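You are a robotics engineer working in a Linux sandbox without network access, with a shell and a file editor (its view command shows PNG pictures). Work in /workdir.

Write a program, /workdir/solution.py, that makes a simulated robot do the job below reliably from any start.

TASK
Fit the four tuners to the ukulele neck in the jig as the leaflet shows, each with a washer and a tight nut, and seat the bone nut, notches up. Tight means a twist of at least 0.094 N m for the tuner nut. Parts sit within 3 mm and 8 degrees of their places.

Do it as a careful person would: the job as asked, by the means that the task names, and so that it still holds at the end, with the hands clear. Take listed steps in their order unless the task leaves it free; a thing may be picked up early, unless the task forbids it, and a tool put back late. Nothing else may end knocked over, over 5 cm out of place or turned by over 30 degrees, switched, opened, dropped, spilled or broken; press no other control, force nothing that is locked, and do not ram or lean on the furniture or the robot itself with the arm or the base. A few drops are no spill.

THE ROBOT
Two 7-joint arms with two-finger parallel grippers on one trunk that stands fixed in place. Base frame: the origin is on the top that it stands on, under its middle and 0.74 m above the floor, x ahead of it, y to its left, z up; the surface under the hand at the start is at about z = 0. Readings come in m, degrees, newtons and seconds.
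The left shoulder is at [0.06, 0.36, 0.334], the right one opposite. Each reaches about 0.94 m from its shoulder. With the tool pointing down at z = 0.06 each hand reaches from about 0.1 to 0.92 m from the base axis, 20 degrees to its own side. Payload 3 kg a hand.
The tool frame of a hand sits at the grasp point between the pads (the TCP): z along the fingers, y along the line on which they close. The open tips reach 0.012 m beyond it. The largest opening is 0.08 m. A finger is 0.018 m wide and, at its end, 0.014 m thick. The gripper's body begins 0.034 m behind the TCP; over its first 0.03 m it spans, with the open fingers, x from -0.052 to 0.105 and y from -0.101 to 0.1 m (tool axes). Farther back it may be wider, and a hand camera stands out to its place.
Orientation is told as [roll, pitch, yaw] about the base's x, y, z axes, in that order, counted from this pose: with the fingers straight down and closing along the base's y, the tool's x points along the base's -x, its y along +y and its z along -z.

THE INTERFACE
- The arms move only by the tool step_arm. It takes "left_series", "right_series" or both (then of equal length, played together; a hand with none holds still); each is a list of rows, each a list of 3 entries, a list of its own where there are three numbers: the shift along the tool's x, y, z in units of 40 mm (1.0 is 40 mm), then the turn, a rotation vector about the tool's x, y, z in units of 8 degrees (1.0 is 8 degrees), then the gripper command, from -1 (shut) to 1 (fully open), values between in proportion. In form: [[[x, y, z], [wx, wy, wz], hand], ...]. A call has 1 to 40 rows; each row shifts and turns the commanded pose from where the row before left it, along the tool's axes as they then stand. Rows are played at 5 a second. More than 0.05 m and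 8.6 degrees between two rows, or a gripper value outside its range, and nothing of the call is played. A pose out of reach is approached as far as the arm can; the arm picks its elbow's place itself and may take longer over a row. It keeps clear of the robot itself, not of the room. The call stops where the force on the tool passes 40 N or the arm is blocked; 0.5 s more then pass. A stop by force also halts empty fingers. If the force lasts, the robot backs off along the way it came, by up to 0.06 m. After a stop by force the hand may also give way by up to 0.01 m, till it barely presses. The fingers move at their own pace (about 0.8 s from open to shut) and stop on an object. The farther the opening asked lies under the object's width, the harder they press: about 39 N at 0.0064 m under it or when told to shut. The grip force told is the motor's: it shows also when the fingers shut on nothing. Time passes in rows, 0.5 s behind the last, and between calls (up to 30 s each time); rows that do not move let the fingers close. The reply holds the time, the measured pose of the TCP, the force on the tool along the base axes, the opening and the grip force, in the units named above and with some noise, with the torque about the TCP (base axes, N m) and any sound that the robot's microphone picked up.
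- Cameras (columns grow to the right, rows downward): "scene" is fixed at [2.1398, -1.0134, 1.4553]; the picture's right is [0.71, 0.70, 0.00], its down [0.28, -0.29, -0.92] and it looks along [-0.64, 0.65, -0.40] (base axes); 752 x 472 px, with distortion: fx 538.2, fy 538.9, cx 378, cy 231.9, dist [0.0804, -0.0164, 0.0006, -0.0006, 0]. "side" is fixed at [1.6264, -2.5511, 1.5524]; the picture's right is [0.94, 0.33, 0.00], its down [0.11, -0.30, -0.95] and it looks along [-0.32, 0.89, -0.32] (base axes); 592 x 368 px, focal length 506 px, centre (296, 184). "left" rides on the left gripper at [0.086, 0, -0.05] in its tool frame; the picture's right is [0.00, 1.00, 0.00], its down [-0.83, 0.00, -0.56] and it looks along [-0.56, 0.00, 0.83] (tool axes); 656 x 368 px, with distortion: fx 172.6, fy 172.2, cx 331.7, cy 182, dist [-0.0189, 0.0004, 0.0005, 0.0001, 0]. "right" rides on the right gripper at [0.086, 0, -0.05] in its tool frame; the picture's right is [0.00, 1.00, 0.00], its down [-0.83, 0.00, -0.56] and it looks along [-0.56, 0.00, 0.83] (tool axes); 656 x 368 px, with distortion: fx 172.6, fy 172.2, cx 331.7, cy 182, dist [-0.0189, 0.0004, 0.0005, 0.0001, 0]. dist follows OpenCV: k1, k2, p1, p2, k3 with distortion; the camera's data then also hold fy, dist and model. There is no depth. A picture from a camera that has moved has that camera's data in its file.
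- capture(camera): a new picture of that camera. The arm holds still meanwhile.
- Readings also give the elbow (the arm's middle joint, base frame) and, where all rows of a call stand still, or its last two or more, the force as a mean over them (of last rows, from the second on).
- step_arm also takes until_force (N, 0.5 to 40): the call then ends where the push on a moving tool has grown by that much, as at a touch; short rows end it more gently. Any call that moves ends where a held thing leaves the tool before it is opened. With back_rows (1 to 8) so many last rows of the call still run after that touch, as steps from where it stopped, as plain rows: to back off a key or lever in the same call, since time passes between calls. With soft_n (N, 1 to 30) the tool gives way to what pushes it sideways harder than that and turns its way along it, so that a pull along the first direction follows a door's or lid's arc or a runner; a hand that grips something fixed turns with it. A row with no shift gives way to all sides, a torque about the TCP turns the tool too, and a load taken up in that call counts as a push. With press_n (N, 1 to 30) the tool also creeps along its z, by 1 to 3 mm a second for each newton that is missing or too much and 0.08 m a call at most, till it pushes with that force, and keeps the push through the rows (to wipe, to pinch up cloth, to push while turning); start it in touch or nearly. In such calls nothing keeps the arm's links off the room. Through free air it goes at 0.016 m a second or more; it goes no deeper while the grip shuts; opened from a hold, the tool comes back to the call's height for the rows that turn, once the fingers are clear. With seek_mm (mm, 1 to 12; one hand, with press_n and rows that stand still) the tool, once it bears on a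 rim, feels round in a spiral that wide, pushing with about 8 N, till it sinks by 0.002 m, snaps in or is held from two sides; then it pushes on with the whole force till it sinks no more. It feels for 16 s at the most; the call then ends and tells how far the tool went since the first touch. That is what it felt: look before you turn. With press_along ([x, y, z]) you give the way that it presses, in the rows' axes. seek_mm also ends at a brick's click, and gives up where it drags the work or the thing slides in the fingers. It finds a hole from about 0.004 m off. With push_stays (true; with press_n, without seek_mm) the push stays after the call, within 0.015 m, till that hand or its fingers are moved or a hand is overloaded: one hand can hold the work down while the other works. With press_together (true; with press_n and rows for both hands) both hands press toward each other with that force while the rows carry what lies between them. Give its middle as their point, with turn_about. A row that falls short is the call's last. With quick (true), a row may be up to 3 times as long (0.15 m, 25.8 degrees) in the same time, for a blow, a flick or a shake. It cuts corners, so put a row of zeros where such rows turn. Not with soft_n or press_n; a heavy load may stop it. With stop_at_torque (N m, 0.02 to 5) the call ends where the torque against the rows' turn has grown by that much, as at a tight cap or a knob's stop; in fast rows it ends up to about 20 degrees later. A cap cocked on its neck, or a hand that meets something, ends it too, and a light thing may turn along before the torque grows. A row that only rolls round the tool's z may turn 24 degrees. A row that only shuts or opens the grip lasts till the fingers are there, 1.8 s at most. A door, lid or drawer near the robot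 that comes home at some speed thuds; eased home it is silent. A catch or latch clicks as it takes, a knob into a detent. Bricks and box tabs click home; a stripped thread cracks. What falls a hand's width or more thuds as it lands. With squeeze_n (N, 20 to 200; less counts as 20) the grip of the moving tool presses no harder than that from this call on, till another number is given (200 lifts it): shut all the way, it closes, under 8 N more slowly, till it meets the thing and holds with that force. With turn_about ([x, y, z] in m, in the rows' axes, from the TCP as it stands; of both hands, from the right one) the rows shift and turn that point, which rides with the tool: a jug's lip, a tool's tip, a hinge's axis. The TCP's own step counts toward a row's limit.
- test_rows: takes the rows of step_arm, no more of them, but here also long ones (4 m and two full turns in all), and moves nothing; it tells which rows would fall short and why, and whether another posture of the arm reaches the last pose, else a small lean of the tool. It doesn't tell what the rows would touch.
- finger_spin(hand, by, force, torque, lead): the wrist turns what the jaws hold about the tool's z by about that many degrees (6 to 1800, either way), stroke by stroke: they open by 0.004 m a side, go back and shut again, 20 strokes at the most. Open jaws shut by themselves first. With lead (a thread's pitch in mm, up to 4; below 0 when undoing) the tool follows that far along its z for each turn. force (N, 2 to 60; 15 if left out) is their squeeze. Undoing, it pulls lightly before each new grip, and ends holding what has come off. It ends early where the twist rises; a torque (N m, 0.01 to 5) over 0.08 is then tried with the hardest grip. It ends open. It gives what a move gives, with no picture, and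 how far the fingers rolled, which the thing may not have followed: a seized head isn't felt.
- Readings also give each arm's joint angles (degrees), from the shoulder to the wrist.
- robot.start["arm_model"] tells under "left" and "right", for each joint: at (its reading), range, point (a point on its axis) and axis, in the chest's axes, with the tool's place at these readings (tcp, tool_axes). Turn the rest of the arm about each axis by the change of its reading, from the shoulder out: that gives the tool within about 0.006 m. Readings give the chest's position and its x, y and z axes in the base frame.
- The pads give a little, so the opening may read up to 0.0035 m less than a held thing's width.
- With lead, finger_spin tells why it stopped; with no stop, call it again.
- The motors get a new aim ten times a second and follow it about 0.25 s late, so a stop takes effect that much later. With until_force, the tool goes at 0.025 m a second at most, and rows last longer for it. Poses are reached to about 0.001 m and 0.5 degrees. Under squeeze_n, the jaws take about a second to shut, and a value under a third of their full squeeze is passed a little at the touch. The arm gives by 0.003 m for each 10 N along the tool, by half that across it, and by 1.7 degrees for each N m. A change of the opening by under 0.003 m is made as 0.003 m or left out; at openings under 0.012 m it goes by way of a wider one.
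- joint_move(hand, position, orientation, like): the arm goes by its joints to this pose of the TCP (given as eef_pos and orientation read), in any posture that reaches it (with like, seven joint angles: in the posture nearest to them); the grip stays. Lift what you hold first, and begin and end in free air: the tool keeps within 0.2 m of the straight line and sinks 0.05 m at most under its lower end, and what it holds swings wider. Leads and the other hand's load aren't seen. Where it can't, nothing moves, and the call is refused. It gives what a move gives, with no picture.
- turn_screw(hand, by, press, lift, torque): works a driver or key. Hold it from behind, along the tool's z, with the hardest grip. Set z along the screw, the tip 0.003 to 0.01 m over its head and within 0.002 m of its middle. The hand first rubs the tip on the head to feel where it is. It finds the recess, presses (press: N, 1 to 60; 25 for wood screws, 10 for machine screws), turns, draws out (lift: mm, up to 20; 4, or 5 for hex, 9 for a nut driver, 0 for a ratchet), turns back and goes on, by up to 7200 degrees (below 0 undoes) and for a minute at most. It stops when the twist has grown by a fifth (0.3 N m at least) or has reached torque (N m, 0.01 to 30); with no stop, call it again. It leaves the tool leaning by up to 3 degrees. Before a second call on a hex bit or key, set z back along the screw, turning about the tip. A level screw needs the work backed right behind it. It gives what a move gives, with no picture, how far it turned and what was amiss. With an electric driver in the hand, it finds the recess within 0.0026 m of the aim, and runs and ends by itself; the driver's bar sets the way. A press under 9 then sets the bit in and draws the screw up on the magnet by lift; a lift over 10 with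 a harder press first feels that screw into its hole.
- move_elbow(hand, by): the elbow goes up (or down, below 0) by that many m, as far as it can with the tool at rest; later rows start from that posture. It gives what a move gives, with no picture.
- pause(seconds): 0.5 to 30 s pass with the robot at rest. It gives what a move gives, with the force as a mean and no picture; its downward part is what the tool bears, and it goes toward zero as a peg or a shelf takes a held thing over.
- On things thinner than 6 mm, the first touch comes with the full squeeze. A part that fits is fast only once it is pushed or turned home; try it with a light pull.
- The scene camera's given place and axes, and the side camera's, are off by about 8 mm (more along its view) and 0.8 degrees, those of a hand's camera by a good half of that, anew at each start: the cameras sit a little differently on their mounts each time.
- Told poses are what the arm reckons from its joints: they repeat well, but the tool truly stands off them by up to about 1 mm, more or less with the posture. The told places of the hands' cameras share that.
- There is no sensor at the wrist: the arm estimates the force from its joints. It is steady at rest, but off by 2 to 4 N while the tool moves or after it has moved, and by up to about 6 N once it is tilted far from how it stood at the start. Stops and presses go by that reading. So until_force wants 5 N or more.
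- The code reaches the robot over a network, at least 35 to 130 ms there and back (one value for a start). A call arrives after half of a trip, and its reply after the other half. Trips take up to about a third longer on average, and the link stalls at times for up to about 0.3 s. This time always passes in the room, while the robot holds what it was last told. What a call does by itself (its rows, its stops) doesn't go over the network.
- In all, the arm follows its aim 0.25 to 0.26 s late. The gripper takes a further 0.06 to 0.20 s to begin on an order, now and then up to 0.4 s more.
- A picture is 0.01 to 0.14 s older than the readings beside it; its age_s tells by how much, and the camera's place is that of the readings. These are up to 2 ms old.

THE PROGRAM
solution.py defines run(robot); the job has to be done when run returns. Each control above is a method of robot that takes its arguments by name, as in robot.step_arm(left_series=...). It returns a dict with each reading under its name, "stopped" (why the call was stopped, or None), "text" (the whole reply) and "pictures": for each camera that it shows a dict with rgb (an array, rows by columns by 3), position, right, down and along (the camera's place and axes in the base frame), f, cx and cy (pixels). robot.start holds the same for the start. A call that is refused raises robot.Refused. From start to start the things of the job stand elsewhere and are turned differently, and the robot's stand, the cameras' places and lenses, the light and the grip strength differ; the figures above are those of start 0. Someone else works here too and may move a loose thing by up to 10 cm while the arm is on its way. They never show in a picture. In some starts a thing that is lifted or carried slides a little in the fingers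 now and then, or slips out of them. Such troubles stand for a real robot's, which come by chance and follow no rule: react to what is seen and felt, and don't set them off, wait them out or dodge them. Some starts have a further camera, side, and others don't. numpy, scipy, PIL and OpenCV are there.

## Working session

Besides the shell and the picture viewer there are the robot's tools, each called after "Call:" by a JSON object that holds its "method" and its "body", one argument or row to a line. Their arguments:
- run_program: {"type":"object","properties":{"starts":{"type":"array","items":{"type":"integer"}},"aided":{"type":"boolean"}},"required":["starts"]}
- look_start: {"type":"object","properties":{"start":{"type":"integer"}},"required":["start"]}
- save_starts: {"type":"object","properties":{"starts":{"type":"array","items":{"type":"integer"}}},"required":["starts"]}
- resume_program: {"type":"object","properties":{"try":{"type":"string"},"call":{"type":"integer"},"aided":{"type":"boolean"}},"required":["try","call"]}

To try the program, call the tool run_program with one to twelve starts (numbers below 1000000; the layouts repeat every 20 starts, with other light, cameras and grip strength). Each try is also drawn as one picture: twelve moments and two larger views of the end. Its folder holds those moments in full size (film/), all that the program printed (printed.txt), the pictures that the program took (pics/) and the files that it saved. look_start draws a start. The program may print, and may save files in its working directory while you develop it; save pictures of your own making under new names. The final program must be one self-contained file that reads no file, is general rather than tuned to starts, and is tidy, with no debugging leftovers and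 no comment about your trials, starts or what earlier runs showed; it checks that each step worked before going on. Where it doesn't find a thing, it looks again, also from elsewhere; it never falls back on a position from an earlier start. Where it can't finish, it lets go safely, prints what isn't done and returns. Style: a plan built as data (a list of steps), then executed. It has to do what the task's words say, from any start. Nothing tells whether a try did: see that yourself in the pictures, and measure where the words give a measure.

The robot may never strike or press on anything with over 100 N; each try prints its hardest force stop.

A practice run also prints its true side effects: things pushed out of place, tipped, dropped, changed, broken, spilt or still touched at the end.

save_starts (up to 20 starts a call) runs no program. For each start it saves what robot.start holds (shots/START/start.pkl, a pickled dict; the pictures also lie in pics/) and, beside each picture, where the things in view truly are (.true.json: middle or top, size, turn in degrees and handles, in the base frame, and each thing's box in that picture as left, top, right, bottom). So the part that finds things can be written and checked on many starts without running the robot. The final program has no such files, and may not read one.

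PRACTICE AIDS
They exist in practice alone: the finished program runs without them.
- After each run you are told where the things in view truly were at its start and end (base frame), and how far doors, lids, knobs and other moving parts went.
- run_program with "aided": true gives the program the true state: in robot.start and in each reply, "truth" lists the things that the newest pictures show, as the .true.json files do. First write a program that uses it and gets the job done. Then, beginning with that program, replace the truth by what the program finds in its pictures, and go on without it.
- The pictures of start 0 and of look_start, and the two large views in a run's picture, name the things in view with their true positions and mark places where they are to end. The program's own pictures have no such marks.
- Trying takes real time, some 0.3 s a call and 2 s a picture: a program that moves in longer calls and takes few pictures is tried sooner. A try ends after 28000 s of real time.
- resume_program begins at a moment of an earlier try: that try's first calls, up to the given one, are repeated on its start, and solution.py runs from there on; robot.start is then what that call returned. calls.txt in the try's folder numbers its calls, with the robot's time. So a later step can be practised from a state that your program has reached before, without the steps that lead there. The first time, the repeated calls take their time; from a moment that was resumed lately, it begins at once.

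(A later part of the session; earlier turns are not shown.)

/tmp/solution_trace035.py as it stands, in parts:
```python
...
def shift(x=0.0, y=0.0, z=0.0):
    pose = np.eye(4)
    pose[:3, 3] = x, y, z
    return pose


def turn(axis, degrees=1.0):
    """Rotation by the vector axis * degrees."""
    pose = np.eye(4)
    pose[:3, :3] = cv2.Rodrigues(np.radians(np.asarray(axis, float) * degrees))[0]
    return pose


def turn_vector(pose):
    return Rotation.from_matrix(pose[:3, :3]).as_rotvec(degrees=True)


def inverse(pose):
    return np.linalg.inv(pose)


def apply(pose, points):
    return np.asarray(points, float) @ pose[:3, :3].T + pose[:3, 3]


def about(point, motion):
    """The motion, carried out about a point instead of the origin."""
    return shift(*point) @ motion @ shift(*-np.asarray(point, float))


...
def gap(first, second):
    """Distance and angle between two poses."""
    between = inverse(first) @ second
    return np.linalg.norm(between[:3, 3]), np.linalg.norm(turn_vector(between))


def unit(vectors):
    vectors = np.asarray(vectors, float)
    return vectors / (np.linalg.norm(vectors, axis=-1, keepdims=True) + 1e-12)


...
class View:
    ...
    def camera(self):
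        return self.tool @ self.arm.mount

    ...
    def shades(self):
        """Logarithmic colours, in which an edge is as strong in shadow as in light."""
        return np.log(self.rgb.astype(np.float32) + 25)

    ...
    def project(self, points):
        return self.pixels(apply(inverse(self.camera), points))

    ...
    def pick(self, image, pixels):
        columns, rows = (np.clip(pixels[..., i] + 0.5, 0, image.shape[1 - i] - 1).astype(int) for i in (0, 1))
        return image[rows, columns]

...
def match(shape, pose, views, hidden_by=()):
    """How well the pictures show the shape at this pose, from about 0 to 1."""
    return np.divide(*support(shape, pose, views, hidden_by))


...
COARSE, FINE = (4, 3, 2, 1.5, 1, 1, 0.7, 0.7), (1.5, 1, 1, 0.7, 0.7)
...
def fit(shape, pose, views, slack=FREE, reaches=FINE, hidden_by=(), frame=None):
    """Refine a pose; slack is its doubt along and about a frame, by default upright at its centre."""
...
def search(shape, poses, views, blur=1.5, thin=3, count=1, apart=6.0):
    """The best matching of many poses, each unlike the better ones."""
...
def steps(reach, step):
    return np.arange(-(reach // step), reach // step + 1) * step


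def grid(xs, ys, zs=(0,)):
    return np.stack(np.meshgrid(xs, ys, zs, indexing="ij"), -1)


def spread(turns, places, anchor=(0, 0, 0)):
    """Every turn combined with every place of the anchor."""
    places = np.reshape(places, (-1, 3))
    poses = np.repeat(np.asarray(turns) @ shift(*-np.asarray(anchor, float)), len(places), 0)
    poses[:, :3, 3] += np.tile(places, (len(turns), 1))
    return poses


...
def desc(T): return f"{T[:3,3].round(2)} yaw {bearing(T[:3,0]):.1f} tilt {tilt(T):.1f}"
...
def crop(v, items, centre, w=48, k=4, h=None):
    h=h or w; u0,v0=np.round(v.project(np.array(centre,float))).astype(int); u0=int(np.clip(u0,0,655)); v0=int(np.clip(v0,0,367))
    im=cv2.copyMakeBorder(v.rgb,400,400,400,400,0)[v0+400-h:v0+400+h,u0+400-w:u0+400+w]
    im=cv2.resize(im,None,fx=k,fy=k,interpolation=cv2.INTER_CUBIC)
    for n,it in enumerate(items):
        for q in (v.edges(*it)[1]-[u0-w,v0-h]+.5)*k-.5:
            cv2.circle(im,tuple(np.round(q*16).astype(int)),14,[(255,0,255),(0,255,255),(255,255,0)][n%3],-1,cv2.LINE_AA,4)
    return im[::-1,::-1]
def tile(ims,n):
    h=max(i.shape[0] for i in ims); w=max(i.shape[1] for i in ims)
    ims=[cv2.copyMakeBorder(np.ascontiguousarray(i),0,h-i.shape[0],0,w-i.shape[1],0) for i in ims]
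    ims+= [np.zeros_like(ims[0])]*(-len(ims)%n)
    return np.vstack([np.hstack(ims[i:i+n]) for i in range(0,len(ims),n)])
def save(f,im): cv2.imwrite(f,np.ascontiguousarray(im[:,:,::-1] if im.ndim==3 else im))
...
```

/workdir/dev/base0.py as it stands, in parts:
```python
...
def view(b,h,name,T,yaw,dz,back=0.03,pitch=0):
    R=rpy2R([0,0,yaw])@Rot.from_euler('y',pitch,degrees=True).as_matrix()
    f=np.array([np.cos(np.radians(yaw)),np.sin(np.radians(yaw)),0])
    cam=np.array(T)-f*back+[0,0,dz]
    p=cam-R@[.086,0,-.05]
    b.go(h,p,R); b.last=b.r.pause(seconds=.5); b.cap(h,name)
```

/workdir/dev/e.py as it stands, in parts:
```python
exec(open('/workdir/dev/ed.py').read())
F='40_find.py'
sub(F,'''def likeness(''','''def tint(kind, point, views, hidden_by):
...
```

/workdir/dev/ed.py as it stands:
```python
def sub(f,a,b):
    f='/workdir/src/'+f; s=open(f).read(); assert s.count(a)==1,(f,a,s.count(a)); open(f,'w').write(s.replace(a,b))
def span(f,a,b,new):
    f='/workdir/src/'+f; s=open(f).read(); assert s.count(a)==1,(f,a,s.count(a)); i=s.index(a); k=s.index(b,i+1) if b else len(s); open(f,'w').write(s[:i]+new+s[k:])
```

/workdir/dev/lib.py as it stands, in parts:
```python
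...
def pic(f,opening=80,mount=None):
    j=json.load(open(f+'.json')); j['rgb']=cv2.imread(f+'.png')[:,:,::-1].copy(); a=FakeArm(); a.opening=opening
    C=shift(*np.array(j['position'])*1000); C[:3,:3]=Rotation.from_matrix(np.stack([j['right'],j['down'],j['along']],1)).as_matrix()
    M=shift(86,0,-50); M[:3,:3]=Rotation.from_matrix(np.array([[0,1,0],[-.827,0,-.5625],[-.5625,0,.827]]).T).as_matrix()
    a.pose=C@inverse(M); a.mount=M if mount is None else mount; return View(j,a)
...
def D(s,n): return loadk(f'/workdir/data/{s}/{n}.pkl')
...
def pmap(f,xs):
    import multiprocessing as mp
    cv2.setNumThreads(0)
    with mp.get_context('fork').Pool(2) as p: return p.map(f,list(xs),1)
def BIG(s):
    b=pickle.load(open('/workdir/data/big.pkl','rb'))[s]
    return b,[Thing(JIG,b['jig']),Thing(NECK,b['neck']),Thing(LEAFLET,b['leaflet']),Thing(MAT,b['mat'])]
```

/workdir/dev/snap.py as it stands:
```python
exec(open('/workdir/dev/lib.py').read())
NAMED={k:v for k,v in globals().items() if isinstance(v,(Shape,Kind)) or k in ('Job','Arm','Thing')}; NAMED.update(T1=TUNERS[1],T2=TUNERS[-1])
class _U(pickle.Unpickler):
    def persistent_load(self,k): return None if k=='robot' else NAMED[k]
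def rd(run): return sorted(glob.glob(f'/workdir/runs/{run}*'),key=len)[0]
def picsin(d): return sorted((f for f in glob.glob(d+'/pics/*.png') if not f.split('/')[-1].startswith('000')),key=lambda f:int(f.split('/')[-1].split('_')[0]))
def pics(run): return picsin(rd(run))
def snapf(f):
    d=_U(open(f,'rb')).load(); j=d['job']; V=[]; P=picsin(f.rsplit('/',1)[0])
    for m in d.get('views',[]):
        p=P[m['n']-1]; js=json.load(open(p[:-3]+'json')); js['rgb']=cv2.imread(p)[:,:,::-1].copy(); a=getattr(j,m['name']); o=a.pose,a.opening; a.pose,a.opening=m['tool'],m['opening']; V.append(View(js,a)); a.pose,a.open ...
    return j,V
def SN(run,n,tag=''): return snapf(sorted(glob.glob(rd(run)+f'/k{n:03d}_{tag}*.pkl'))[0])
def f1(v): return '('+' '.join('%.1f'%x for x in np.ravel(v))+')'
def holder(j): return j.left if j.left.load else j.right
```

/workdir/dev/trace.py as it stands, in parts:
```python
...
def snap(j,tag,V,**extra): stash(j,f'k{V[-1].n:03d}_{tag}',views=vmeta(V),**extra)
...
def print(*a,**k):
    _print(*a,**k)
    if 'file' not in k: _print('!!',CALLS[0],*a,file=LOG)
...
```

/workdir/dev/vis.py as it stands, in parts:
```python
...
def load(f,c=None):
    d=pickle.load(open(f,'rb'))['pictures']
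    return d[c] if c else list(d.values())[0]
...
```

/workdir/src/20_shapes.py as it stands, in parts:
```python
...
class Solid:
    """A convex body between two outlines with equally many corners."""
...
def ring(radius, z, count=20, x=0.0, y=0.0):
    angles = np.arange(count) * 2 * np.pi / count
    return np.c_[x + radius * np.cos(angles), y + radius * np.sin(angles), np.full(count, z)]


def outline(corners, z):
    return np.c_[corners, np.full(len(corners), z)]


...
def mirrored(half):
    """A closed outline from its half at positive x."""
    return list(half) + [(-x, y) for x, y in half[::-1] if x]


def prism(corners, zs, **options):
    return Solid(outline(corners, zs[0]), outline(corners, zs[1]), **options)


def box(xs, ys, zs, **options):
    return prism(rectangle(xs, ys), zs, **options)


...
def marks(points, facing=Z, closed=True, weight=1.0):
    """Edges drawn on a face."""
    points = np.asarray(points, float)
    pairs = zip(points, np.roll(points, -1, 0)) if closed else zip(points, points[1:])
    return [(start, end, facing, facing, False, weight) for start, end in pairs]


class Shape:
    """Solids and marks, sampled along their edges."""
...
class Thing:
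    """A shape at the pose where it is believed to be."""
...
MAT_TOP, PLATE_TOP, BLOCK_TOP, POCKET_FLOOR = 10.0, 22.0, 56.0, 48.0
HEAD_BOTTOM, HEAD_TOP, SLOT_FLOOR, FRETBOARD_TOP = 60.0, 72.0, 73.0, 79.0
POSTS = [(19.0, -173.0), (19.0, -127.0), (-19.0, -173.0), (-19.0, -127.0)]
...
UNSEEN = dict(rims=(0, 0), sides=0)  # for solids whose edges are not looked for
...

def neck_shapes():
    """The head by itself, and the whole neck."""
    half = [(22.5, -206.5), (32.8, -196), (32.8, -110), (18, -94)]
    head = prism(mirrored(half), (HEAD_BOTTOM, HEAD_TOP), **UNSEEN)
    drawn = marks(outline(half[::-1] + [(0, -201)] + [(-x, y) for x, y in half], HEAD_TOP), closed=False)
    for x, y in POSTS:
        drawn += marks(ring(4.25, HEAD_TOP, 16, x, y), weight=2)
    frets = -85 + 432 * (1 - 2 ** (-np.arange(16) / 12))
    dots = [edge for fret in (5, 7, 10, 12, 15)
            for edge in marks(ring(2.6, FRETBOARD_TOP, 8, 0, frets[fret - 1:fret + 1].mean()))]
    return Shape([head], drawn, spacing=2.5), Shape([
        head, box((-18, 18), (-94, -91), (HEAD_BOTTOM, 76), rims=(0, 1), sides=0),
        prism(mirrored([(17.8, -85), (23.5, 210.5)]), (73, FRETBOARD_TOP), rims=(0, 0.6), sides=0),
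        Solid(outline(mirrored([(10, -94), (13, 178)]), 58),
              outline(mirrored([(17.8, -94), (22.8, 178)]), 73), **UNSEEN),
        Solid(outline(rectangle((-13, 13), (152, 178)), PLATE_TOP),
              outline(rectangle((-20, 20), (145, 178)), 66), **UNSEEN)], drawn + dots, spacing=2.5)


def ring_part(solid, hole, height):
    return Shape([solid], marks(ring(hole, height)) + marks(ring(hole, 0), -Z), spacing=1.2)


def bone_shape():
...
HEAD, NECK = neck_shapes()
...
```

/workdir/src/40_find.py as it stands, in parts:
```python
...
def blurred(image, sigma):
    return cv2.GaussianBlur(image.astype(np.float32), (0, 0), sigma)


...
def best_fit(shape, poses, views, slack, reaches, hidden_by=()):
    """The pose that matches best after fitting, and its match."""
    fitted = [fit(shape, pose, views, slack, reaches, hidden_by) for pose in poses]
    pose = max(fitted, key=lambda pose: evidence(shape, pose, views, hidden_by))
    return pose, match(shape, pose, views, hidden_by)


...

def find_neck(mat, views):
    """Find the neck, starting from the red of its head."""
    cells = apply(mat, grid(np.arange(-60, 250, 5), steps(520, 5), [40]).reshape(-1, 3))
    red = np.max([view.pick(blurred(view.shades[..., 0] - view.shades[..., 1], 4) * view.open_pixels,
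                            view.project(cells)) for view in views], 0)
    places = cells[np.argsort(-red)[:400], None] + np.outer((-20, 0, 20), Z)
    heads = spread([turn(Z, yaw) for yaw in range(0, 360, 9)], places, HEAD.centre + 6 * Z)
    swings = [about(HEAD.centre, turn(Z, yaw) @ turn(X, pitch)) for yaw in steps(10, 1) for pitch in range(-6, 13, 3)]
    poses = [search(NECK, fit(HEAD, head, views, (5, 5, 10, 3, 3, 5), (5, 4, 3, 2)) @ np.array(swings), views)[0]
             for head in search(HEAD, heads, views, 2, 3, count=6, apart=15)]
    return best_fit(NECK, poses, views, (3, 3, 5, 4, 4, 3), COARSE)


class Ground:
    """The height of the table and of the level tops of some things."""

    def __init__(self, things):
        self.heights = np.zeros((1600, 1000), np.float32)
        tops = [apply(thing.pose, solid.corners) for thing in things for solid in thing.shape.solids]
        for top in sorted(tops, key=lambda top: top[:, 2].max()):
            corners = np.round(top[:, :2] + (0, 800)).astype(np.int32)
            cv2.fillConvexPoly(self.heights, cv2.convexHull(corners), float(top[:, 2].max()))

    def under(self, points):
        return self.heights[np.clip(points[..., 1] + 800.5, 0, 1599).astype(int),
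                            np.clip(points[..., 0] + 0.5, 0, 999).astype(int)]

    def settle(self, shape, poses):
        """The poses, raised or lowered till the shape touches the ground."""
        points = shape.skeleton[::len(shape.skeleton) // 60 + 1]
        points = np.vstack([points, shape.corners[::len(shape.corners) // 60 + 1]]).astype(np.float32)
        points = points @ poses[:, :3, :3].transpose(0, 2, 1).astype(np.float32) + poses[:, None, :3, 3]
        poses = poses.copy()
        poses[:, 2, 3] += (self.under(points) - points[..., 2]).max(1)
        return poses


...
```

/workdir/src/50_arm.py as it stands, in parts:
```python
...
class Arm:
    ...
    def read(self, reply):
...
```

```bash
cd /workdir; sed -n '/== 19/,$p' runs/037_start7/log.txt | cut -c1-150 | head -40; echo; sed -n '/== 19/,$p' runs/037_start13/log.txt | cut -c1-150| head -40; grep -B8 -A8 "444 put" runs/037_start5/log.txt | cut -c1-150;  grep -B22 -A3 "141 put" runs/037_start17/log.txt | cut -c1-150
```

```text
== 19 seat the bone nut call 723 real 2449
  look 156 bone nut (-63.5 344.1 10.0) y149 t0 s0.71 true+0.6 moved 1.4
  hover 157 m0.70 w100 (0.0 0.7 0.0)
  take left bone nut True tilt 0 yaw -121 open+14 cost 0 w4.2 miss (-0.6 0.0 0.4)
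  jig 158 1 True (1.4 0.9) m0.66
  jig 159 2 True (-1.3 -0.8) m0.64
   tap (-0.3 -0.6 2.0)
  look 162 bone nut (-0.3 -90.8 74.8) y90 t33 s0.66 true+0.4 moved 1.0
!! 771 seat the bone nut: the bone nut is not seen in its place
  look 165 bone nut (0.6 -92.3 78.6) y96 t75 s0.65 true+1.3 moved 1.5
  hover 166 m0.76 w105 (-0.1 0.9 0.0)
  take right bone nut True tilt 45 yaw -269 open+14 cost 30 w35.0 miss (-0.1 0.0 0.4)
  set aside bone nut (44.1 -277.7 12.5) y75 t15 s0.65 true+203.6
  look 169 bone nut (45.0 -274.3 10.0) y74 t0 s0.65 true+1.8 moved 3.2
  hover 170 m0.66 w130 (1.4 -1.1 0.0)
  take right bone nut True tilt 0 yaw -17 open+14 cost 8 w4.2 miss (0.5 0.0 0.1)
  jig 171 1 True (1.2 0.1) m0.52
  jig 172 2 True (-0.4 -1.0) m0.39
   tap (0.3 -0.3 2.4)
   tap (1.2 0.9 2.2)
   tap (0.4 1.2 1.7)
  look 175 bone nut (1.1 -86.0 74.1) y90 t8 s0.60 true+2.1 moved 2.0
!! 851 seat the bone nut: the bone nut is not seen in its place
  look 178 bone nut (0.9 -86.9 73.0) y91 t0 s0.61 true+1.6 moved 1.0
== 20 move the hands clear call 862 real 2636
!! 864 The tuners, washers, nuts and the bone nut are fitted.
end real 2639 calls 864

== 19 seat the bone nut call 716 real 2335
  look 150 bone nut (58.6 364.8 6.6) y3 t25 s0.57 true+1.0 moved 6.7
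  look 153 bone nut (57.7 365.0 6.6) y1 t24 s0.49 true+0.8 moved 0.7
  hover 154 m0.47 w105 (-0.5 -1.4 0.0)
  take left bone nut True tilt 24 yaw -89 open+14 cost 0 w4.2 miss (0.2 0.0 0.6)
  jig 155 1 True (0.5 0.9) m0.66
  jig 156 2 True (-0.1 -0.6) m0.63
   tap (-0.6 -0.0 3.1)
   tap (0.5 0.1 4.8)
   tap (-0.1 0.5 5.2)
   tap (-1.2 0.6 4.9)
   tap (-0.9 -0.2 2.9)
   tap (-0.3 -0.7 2.5)
   tap (0.6 0.1 2.5)
   tap (1.1 0.8 5.0)
   tap (-0.4 1.4 5.0)
   tap (-1.6 0.9 5.0)
   tap (-2.5 -0.2 2.8)
   tap (-1.5 -0.7 3.4)
   tap (-1.0 -1.5 3.7)
   tap (0.5 -0.5 3.9)
!! 782 seat the bone nut: the part does not go into its place
  set aside bone nut (57.5 299.9 10.4) y105 t0 s0.49 true+400.7
  look 159 bone nut (57.8 299.9 10.0) y105 t0 s0.65 true+0.4 moved 0.5
  hover 160 m0.66 w132 (-0.3 -0.3 0.0)
  take left bone nut True tilt 0 yaw 15 open+14 cost 0 w4.2 miss (-0.4 0.0 -0.1)
  jig 161 1 True (0.7 0.4) m0.65
  jig 162 2 True (-0.6 -0.3) m0.64
   tap (-0.2 -0.2 5.0)
   tap (0.8 -0.3 1.3)
  look 165 bone nut (1.0 -88.3 73.0) y-90 t0 s0.72 true+0.6 moved 1.0
== 20 move the hands clear call 838 real 2496
!! 840 The tuners, washers, nuts and the bone nut are fitted.
end real 2501 calls 840
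  look 103 washer (-49.0 304.5 18.0) y14 t0 s0.75 true+0.8 moved 0.7
  look 103 washer (-48.4 257.9 18.0) y3 t0 s0.73 true+0.7 moved 0.4
  hover 104 m0.72 w68 (-0.6 -0.2 0.0)
  take left washer True tilt 0 yaw -68 open+14 cost 0 w14.8 miss (0.2 0.0 -1.4)
  jig 105 1 True (-0.1 -0.1) m0.55
  jig 106 2 True (0.0 -0.1) m0.61
   tap (0.5 -0.5 9.5)
  look 109 washer (19.2 -173.1 70.9) y-30 t7 s0.56 true+1.6 moved 1.1
!! 444 put on washer 2: the washer is not seen in its place
  look 112 washer (19.7 -171.7 72.0) y-31 t0 s0.51 true+0.7 moved 1.9
== 13 put on washer 3 call 457 real 719
  look 115 washer (-49.0 257.9 18.0) y-16 t0 s0.78 true+0.3 moved 0.7
  look 115 washer (-2.3 258.5 18.0) y1 t0 s0.71 true+0.6 moved 0.4
  hover 116 m0.80 w68 (-0.0 0.2 0.0)
  take left washer True tilt 0 yaw -24 open+14 cost 0 w15.1 miss (0.8 0.0 -0.4)
  jig 117 1 True (-0.0 0.2) m0.58
  jig 118 2 True (-0.1 -0.0) m0.58
  noticed 23 tuner- (-81.3 -293.9 10.0) y-105 t0 s0.46 true+1.7
  noticed 23 tuner (-73.2 -371.8 9.6) y-14 t90 s0.41 true+0.5
== 5 put in tuner 1 call 75 real 195
  look 26 tuner- (148.8 -239.2 10.0) y-79 t0 s0.66 true+1.5 moved 0.3
  hover 27 m0.62 w199 (0.1 -0.1 -0.0)
  take right tuner True tilt 0 yaw -229 open+14 cost 0 w6.7 miss (0.3 0.0 0.8)
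  jig 28 1 True (-0.3 -0.2) m0.76
  jig 29 2 True (0.1 0.2) m0.73
   tap (0.9 0.2 6.4)
   tap (0.9 0.2 6.3)
   tap (-0.2 0.3 5.7)
   tap (-0.8 0.5 5.5)
   tap (-0.3 0.5 5.0)
   tap (0.3 -1.0 4.7)
   tap (1.8 -0.0 4.4)
   tap (1.2 0.9 4.2)
   tap (0.2 1.9 4.4)
   tap (-1.0 1.3 4.3)
   tap (-2.3 0.1 4.2)
   tap (-0.7 -0.7 4.6)
   tap (0.2 -1.6 4.6)
   tap (1.1 -1.5 4.8)
!! 141 put in tuner 1: the part does not go into its place
  set aside tuner- (68.9 -437.9 0.3) y-135 t0 s0.66 true+132.7
  look 32 tuner (15.9 -328.0 10.0) y64 t0 s0.58 true+1.0 moved 0.2
  hover 33 m0.56 w195 (0.2 0.3 0.0)
```

```bash
cd /workdir
cat > /tmp/a.py <<'E'
exec(open('/workdir/dev/snap.py').read())
j,V=SN('037_start9',92,'mneck'); j2,V2=SN('037_start9',100,'mneck'); V+=V2
print(desc(j.jig.pose))
W=[]
for p in pics('037_start9')[84:87]:
    v=pic(p[:-4],opening=j.right.opening); W.append(v)
poses=[shift(515+dx,-40+dy,dz)@turn(Z,7+yaw)@turn(X,p)@turn(Y,r)@shift(0,0,-60) for dx in steps(24,4) for dy in steps(9,3) for dz in range(30,55,4) for yaw in steps(3,1.5) for p in steps(3,1.5) for r in range(-100,-65,6)]
P=search(NECK,np.array(poses),V,2,3,5,10)
pose,s=best_fit(NECK,P,V,(3,3,3,5,5,5),COARSE); print(desc(pose),s,turn_vector(pose)); np.save('/tmp/side.npy',pose)
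ALL=Shape([Solid(s.corners[:len(s.corners)//2],s.corners[len(s.corners)//2:]) for s in NECK.solids],spacing=4)
save('v/a.png',tile([crop(v,[(ALL,pose)],apply(pose,(0,y,60)),130,3,70) for v,y in ((V[0],-120),(V[2],-120),(V[3],100),(V[4],120),(V[8],100),(V[9],120))],2))
E
OMP_NUM_THREADS=1 python3 /tmp/a.py
```

```text
[424.95 -40.06   0.  ] yaw 0.0 tilt 0.0
[572.06 -40.41   9.78] yaw 9.9 tilt 66.7 0.3557637125604238 [  1.21 -66.7    5.76]
```

View /workdir/v/a.png

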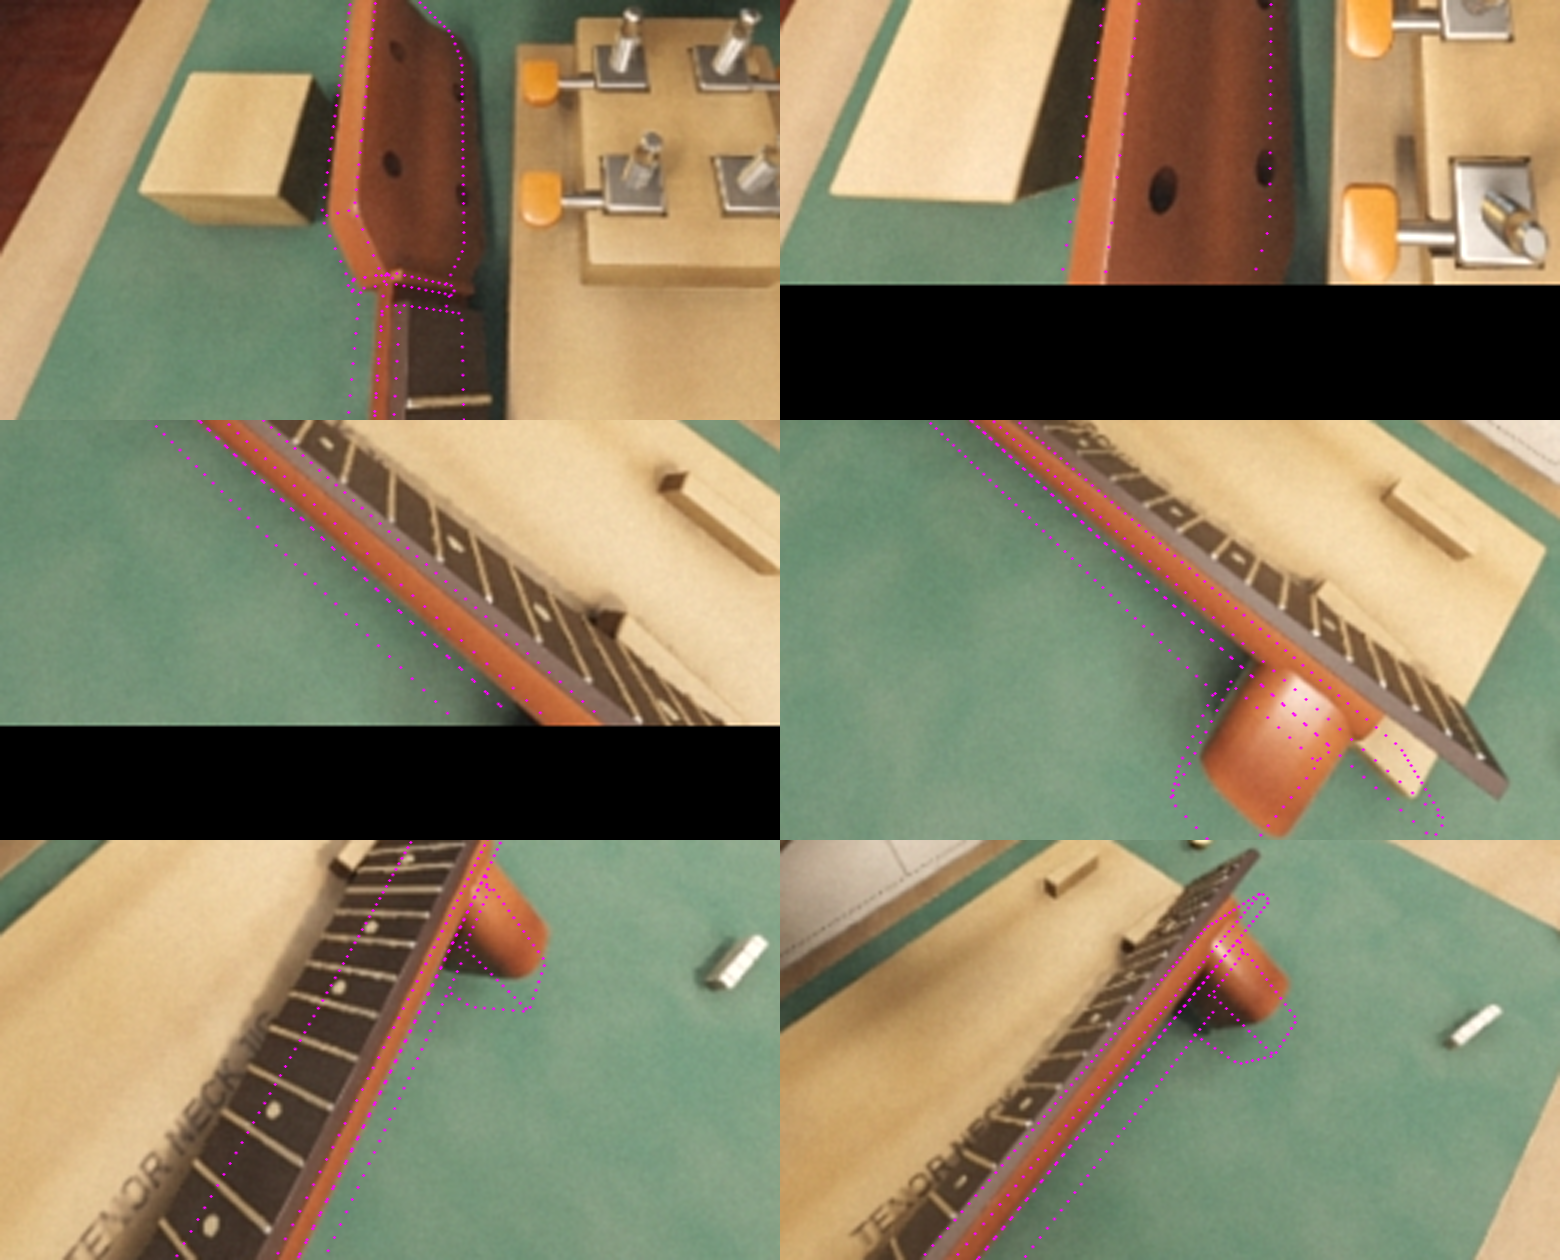

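```bash
cd /workdir; cat > /tmp/n.py <<'E'
exec(open('/workdir/dev/snap.py').read())
def oval(rx,ry,z,y): r=ring(1,z,16); return r*(rx,ry,1)+(0,y,0)
def back(y,w,d): a=np.linspace(0,np.pi,9); return np.c_[w*np.cos(a),np.full(9,y),73-d*np.sin(a)]
def make(heel=(20,15,158),depth=(13,15)):
    half = [(22.5, -206.5), (32.8, -196), (32.8, -110), (18, -94)]
    head = prism(mirrored(half), (HEAD_BOTTOM, HEAD_TOP), **UNSEEN)
    rim=half[::-1] + [(0, -201)] + [(-x, y) for x, y in half]
    drawn = marks(outline(rim, HEAD_TOP), closed=False)+marks(outline(rim, HEAD_BOTTOM), -Z,closed=False)
    for x, y in POSTS: drawn += marks(ring(4.25, HEAD_TOP, 16, x, y), weight=2)+marks(ring(4.25, HEAD_BOTTOM, 16, x, y),-Z, weight=2)
    frets = -85 + 432 * (1 - 2 ** (-np.arange(20) / 12))
    dots = [edge for fret in (5, 7, 10, 12, 15) for edge in marks(ring(2.6, FRETBOARD_TOP, 8, 0, frets[fret - 1:fret + 1].mean()))]
    return Shape([head, box((-18, 18), (-94, -91), (HEAD_BOTTOM, 76), rims=(0, 1), sides=0),
        prism(mirrored([(17.8, -85), (23.5, 210.5)]), (73, FRETBOARD_TOP), rims=(0.4, 0.6), sides=0.5),
        Solid(back(-94,17.8,depth[0]),back(186,23,depth[1]),smooth=True,rims=(0,0),sides=.5),
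        Solid(oval(heel[0],heel[1],22,heel[2]),oval(heel[0],heel[1],64,heel[2]),smooth=True,rims=(1,0))], drawn + dots, spacing=2.5)
j,V=SN('037_start9',92,'mneck'); j2,V2=SN('037_start9',100,'mneck'); V+=V2
E
cat > /tmp/a.py <<'E'
exec(open('/tmp/n.py').read())
N=make()
poses=[shift(515+dx,-40+dy,dz)@turn(Z,7+yaw)@turn(X,p)@turn(Y,r)@shift(0,0,-55) for dx in steps(24,3) for dy in steps(9,3) for dz in range(30,55,3) for yaw in steps(3,1) for p in steps(3,1.5) for r in range(-100,-70,6)]
P=search(NECK,np.array(poses),V,2,3,12,6)
pose,s=best_fit(NECK,P,V,(3,3,3,5,5,5),(8,6)+COARSE); print(desc(pose),s,turn_vector(pose),match(N,pose,V)); np.save('/tmp/side.npy',pose)
save('v/a.png',tile([crop(v,[(N,pose)],apply(pose,(0,y,60)),130,3,70) for v,y in ((V[0],-120),(V[5],-120),(V[3],100),(V[4],120),(V[8],100),(V[9],120))],2))
E
OMP_NUM_THREADS=1 python3 /tmp/a.py
```

```text
[566.04 -41.86   1.91] yaw 9.4 tilt 60.2 0.42337774982293314 [  0.47 -60.19   5.92] 0.38674942495665404
```

View /workdir/v/a.png

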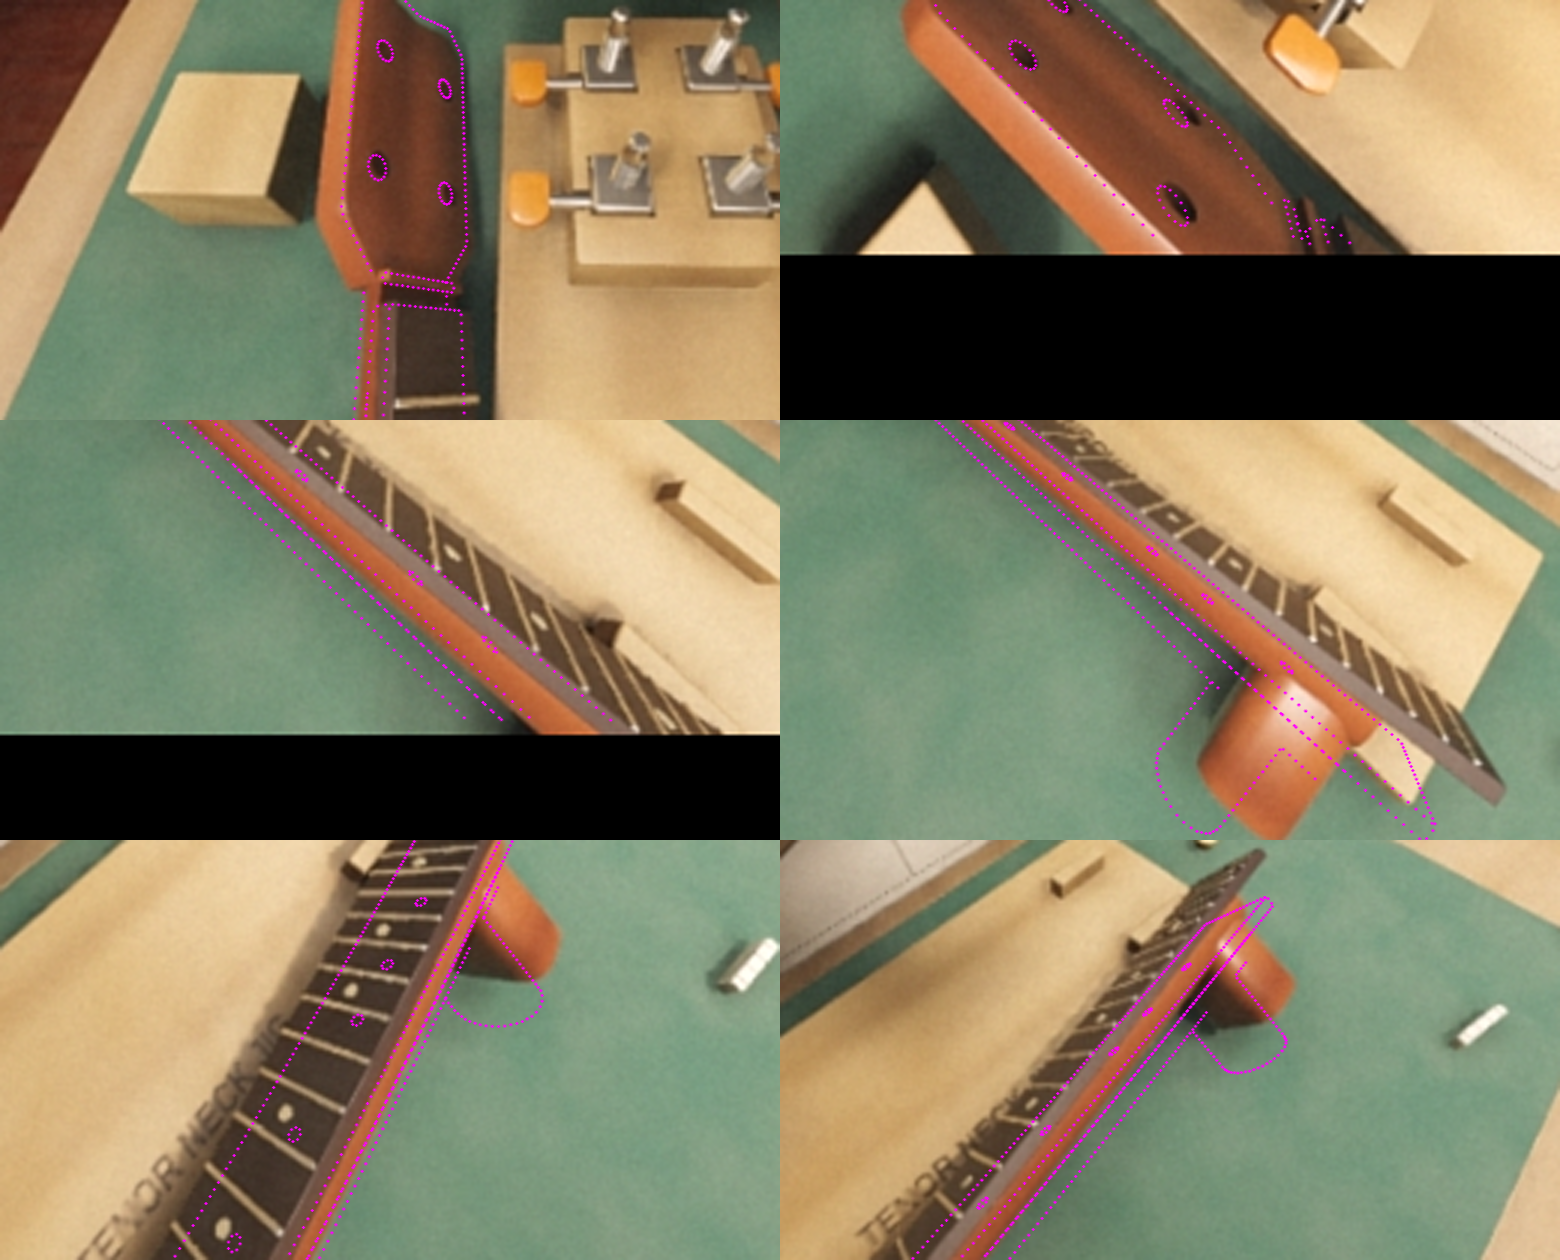

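```bash
cd /workdir; cat > /tmp/a.py <<'E'
exec(open('/tmp/n.py').read())
N=make(); p0=np.load('/tmp/side.npy'); c=apply(p0,HEAD.centre)
poses=[about(c,turn(Z,yaw)@turn(X,p))@p0@about(HEAD.centre,turn(Y,r)) for yaw in steps(5,.5) for p in steps(8,.5) for r in steps(15,5)]
P=search(NECK,np.array(poses),V,1.5,3,8,6)
pose,s=best_fit(NECK,P,V,(3,3,3,5,5,5),(6,)+COARSE); print(desc(pose),s,turn_vector(pose),match(N,pose,V)); np.save('/tmp/side2.npy',pose)
save('v/a.png',tile([crop(v,[(N,pose)],apply(pose,(0,y,60)),130,3,70) for v,y in ((V[0],-120),(V[5],-120),(V[3],100),(V[4],120),(V[8],100),(V[9],120))],2))
E
OMP_NUM_THREADS=1 python3 /tmp/a.py
```

```text
[558.68 -36.91  12.98] yaw 4.8 tilt 59.7 0.6642124499326131 [  5.08 -59.46   5.83] 0.6498232462575114
```

View /workdir/v/a.png

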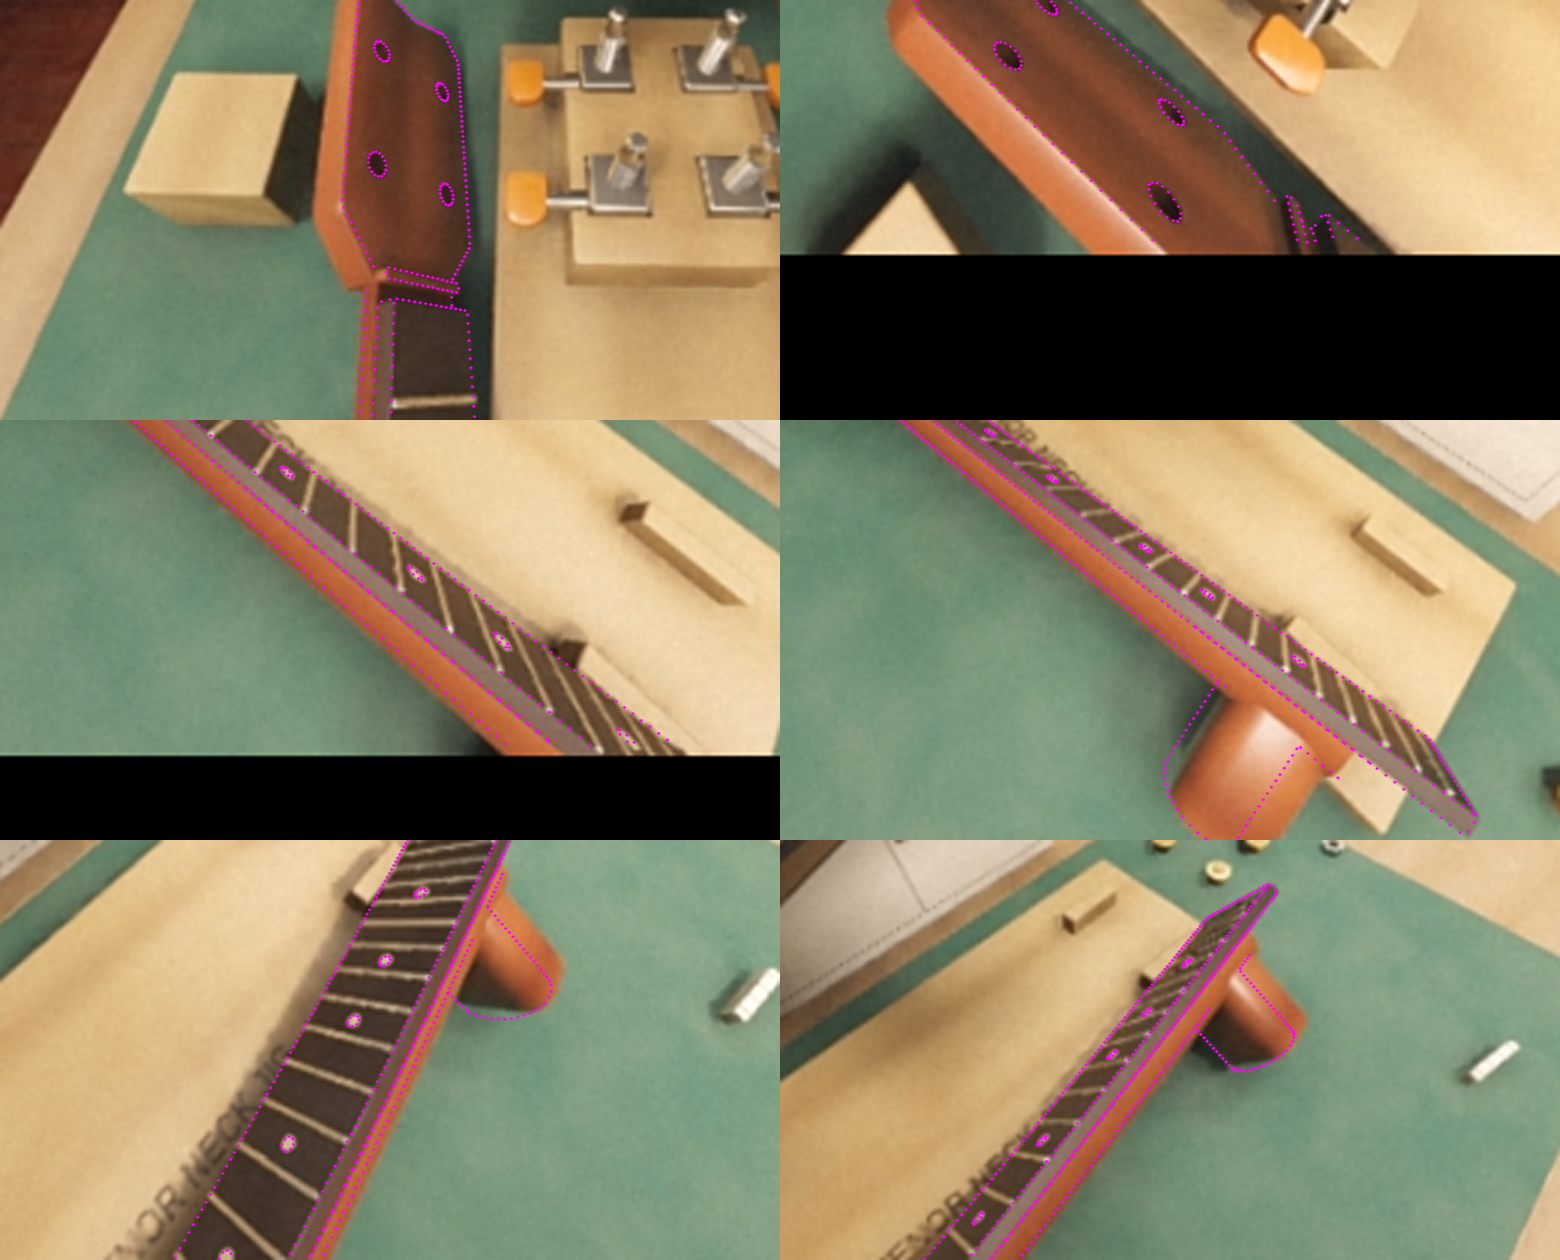

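```bash
cd /workdir; cat > /tmp/a.py <<'E'
exec(open('/tmp/n.py').read())
pose=np.load('/tmp/side2.npy'); hid=[Thing(Shape(NECK.solids[:3]),pose)]
R=[]
for rx in range(18,28,1):
  for ry in range(12,22,1):
    for y in range(160,168,1):
      S=Shape([Solid(oval(rx,ry,22,y),oval(rx,ry,60,y),smooth=True,rims=(1,0))],spacing=3); R.append((match(S,pose,V,hid),rx,ry,y))
print(sorted(R)[::-1][:6])
R=[]
for d0 in np.arange(8,18):
  for d1 in np.arange(9,22):
      S=Shape([Solid(back(-94,17.8,d0),back(186,23,d1),smooth=True,rims=(0,0))],spacing=3); R.append((round(match(S,pose,V,hid),2),d0,d1))
print(sorted(R)[::-1][:8])
E
OMP_NUM_THREADS=1 python3 /tmp/a.py; grep -h "neck" -A8 shots/0/pics/000_scene.true.json | head -30 | tr -d '\n ' | cut -c1-400
```

```text
[(np.float64(0.5315657661263969), 24, 18, 164), (np.float64(0.5289061869478503), 24, 18, 165), (np.float64(0.5239220742699772), 24, 17, 165), (np.float64(0.5237936774926846), 25, 18, 164), (np.float64(0.5186732375140576), 23, 18, 165), (np.float64(0.5154552397485586), 26, 18, 164)]
[(np.float64(0.77), np.int64(15), np.int64(13)), (np.float64(0.77), np.int64(15), np.int64(12)), (np.float64(0.76), np.int64(16), np.int64(14)), (np.float64(0.76), np.int64(16), np.int64(13)), (np.float64(0.76), np.int64(16), np.int64(12)), (np.float64(0.76), np.int64(16), np.int64(11)), (np.float64(0.76), np.int64(16), np.int64(10)), (np.float64(0.76), np.int64(16), np.int64(9))]
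{"time_s":0.0,"things":[{"name":"ukuleletuner","centre":[0.54,-0.286,0.032],"size":[0.024,0.046,0.043],"yaw":-97.0,"tilt":0,"foot_top_z":[0.01,0.053],"box":[209,392,219,404]},{"name":"ukuleletuner","centre":[0.374,-0.408,0.027],"size":[0.024,0.046,0.043],"yaw":167.0,"tilt":15,"foot_top_z":[0.0,0.054],"box":[156,389,170,400]},{"name":"ukuleletuner","centre":[0.327,-0.306,0.032],"size":[0.024,0.046,
```

```bash
cd /workdir; cp -r src backup/src_037; python3 - <<'E'
exec(open('/workdir/dev/ed.py').read())
span('20_shapes.py','def neck_shapes():','def ring_part(','''def neck_shapes():
    """The head by itself, and the whole neck."""
    def back(y, half_width):
        angles = np.linspace(0, np.pi, 7)
        return np.c_[half_width * np.cos(angles), np.full(7, y), 73 - 13.5 * np.sin(angles)]

    half = [(22.5, -206.5), (32.8, -196), (32.8, -110), (18, -94)]
    head = prism(mirrored(half), (HEAD_BOTTOM, HEAD_TOP), rims=(0.3, 0), sides=0)
    drawn = marks(outline(half[::-1] + [(0, -201)] + [(-x, y) for x, y in half], HEAD_TOP), closed=False)
    for x, y in POSTS:
        drawn += marks(ring(4.25, HEAD_TOP, 16, x, y), weight=2) + marks(ring(4.25, HEAD_BOTTOM, 16, x, y), -Z, weight=2)
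    frets = -85 + 432 * (1 - 2 ** (-np.arange(16) / 12))
    dots = [edge for fret in (5, 7, 10, 12, 15)
            for edge in marks(ring(2.6, FRETBOARD_TOP, 8, 0, frets[fret - 1:fret + 1].mean()))]
    heel = ring(1, 0, 12)[:, :2] * (24, 18) + (0, 164)
    return Shape([head], drawn, spacing=2.5), Shape([
        head, box((-18, 18), (-94, -91), (HEAD_BOTTOM, 76), rims=(0, 1), sides=0),
        prism(mirrored([(17.8, -85), (23.5, 210.5)]), (73, FRETBOARD_TOP), rims=(0.1, 0.6), sides=0),
        Solid(back(-94, 17.8), back(186, 23), smooth=True, rims=(0, 0), sides=0.3),
        prism(heel, (PLATE_TOP, 70), smooth=True, rims=(0.4, 0), sides=0.4)], drawn + dots, spacing=2.5)


''')
span('40_find.py','def find_neck(mat, views):','class Ground:','''def find_neck(mat, views):
    """Find the neck, starting from the red of its head; upright poses are tried first."""
    cells = apply(mat, grid(np.arange(-90, 250, 5), steps(520, 5), [40]).reshape(-1, 3))
    red = np.max([view.pick(blurred(view.shades[..., 0] - view.shades[..., 1], 4) * view.open_pixels,
                            view.project(cells)) for view in views], 0)
    places, best = cells[np.argsort(-red)[:500], None] + np.outer((-20, 0, 20, 40), Z), []
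    for roll in (0, -60, 60, -85, 85, -30, 30, 180):
        heads = spread([turn(Z, yaw) @ turn(Y, roll) for yaw in range(0, 360, 9)], places, HEAD.centre)
        for head in search(HEAD, heads, views, 2, 3, count=6, apart=15):
            head = fit(HEAD, head, views, (5, 5, 10, 5, 5, 5), (5, 4, 3, 2))
            centre, across = apply(head, HEAD.centre), unit(np.cross(head[:3, 1], Z))
            swings = [about(centre, turn(Z, yaw) @ turn(across, pitch)) for yaw in steps(10, 1) for pitch in steps(14, 2)]
            best += search(NECK, np.array(swings) @ head, views)
        pose, score = best_fit(NECK, best, views, (3, 3, 5, 4, 4, 3), COARSE)
        best = [pose]
        if score > 0.5:
            break
    return pose, score


''')
E
cat > /tmp/a.py <<'E'
exec(open('/workdir/dev/snap.py').read())
def one(a):
    t=time.time()
    if a[0]=='side':
        j=snapf(rd('037_start9')+'/step10.pkl')[0]; i=a[1]
        V=[pic(p[:-4],opening=j.right.opening) for p in pics('037_start9')[i:i+3]]
        for v in V: v.tool=v.camera@inverse(j.right.told_mount if 0 else TM); v.arm=j.right
        p,s=find_neck(j.mat.pose,V); ref=np.load('/tmp/side2.npy')
    else:
        V=D(a[1],'over')['views']; b=BIG(a[1])[0]; V[0].arm.mount=b['right']; p,s=find_neck(b['mat'],V); ref=b['neck']
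    return f'{a} s{s:.2f} ref{match(NECK,ref,V):.2f} err {np.linalg.norm(apply(p,NECK.centre)-apply(ref,NECK.centre)):.1f} {gap(p,ref)[1]:.1f} {time.time()-t:.0f}s'
TM=snapf(rd('037_start9')+'/step00.pkl')[0].right.mount
for r in pmap(one,[('side',84),('side',92),('side',100)]+[('up',s) for s in range(20)]): print(r)
E
OMP_NUM_THREADS=1 python3 /tmp/a.py
```

```text
('side', 84) s0.49 ref0.55 err 4.6 10.9 30s
('side', 92) s0.64 ref0.58 err 1.9 0.6 28s
('side', 100) s0.60 ref0.56 err 2.3 0.6 26s
('up', 0) s0.69 ref0.68 err 0.4 0.4 3s
('up', 1) s0.75 ref0.73 err 0.6 0.9 3s
('up', 2) s0.69 ref0.67 err 0.9 0.8 3s
('up', 3) s0.73 ref0.71 err 0.9 0.6 3s
('up', 4) s0.70 ref0.69 err 0.4 0.2 3s
('up', 5) s0.68 ref0.68 err 0.4 0.5 3s
('up', 6) s0.63 ref0.68 err 2.7 1.3 2s
('up', 7) s0.63 ref0.61 err 1.9 3.1 2s
('up', 8) s0.67 ref0.66 err 0.5 0.8 2s
('up', 9) s0.74 ref0.74 err 0.3 0.6 2s
('up', 10) s0.64 ref0.63 err 1.1 1.7 3s
('up', 11) s0.65 ref0.62 err 0.6 0.5 2s
('up', 12) s0.65 ref0.66 err 0.7 1.0 2s
('up', 13) s0.69 ref0.65 err 1.1 0.4 2s
('up', 14) s0.69 ref0.69 err 1.9 1.0 2s
('up', 15) s0.64 ref0.64 err 0.4 0.4 2s
('up', 16) s0.64 ref0.62 err 0.9 0.9 2s
('up', 17) s0.73 ref0.72 err 0.3 0.2 3s
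('up', 18) s0.66 ref0.63 err 0.9 0.1 3s
('up', 19) s0.72 ref0.71 err 0.7 0.1 2s
```

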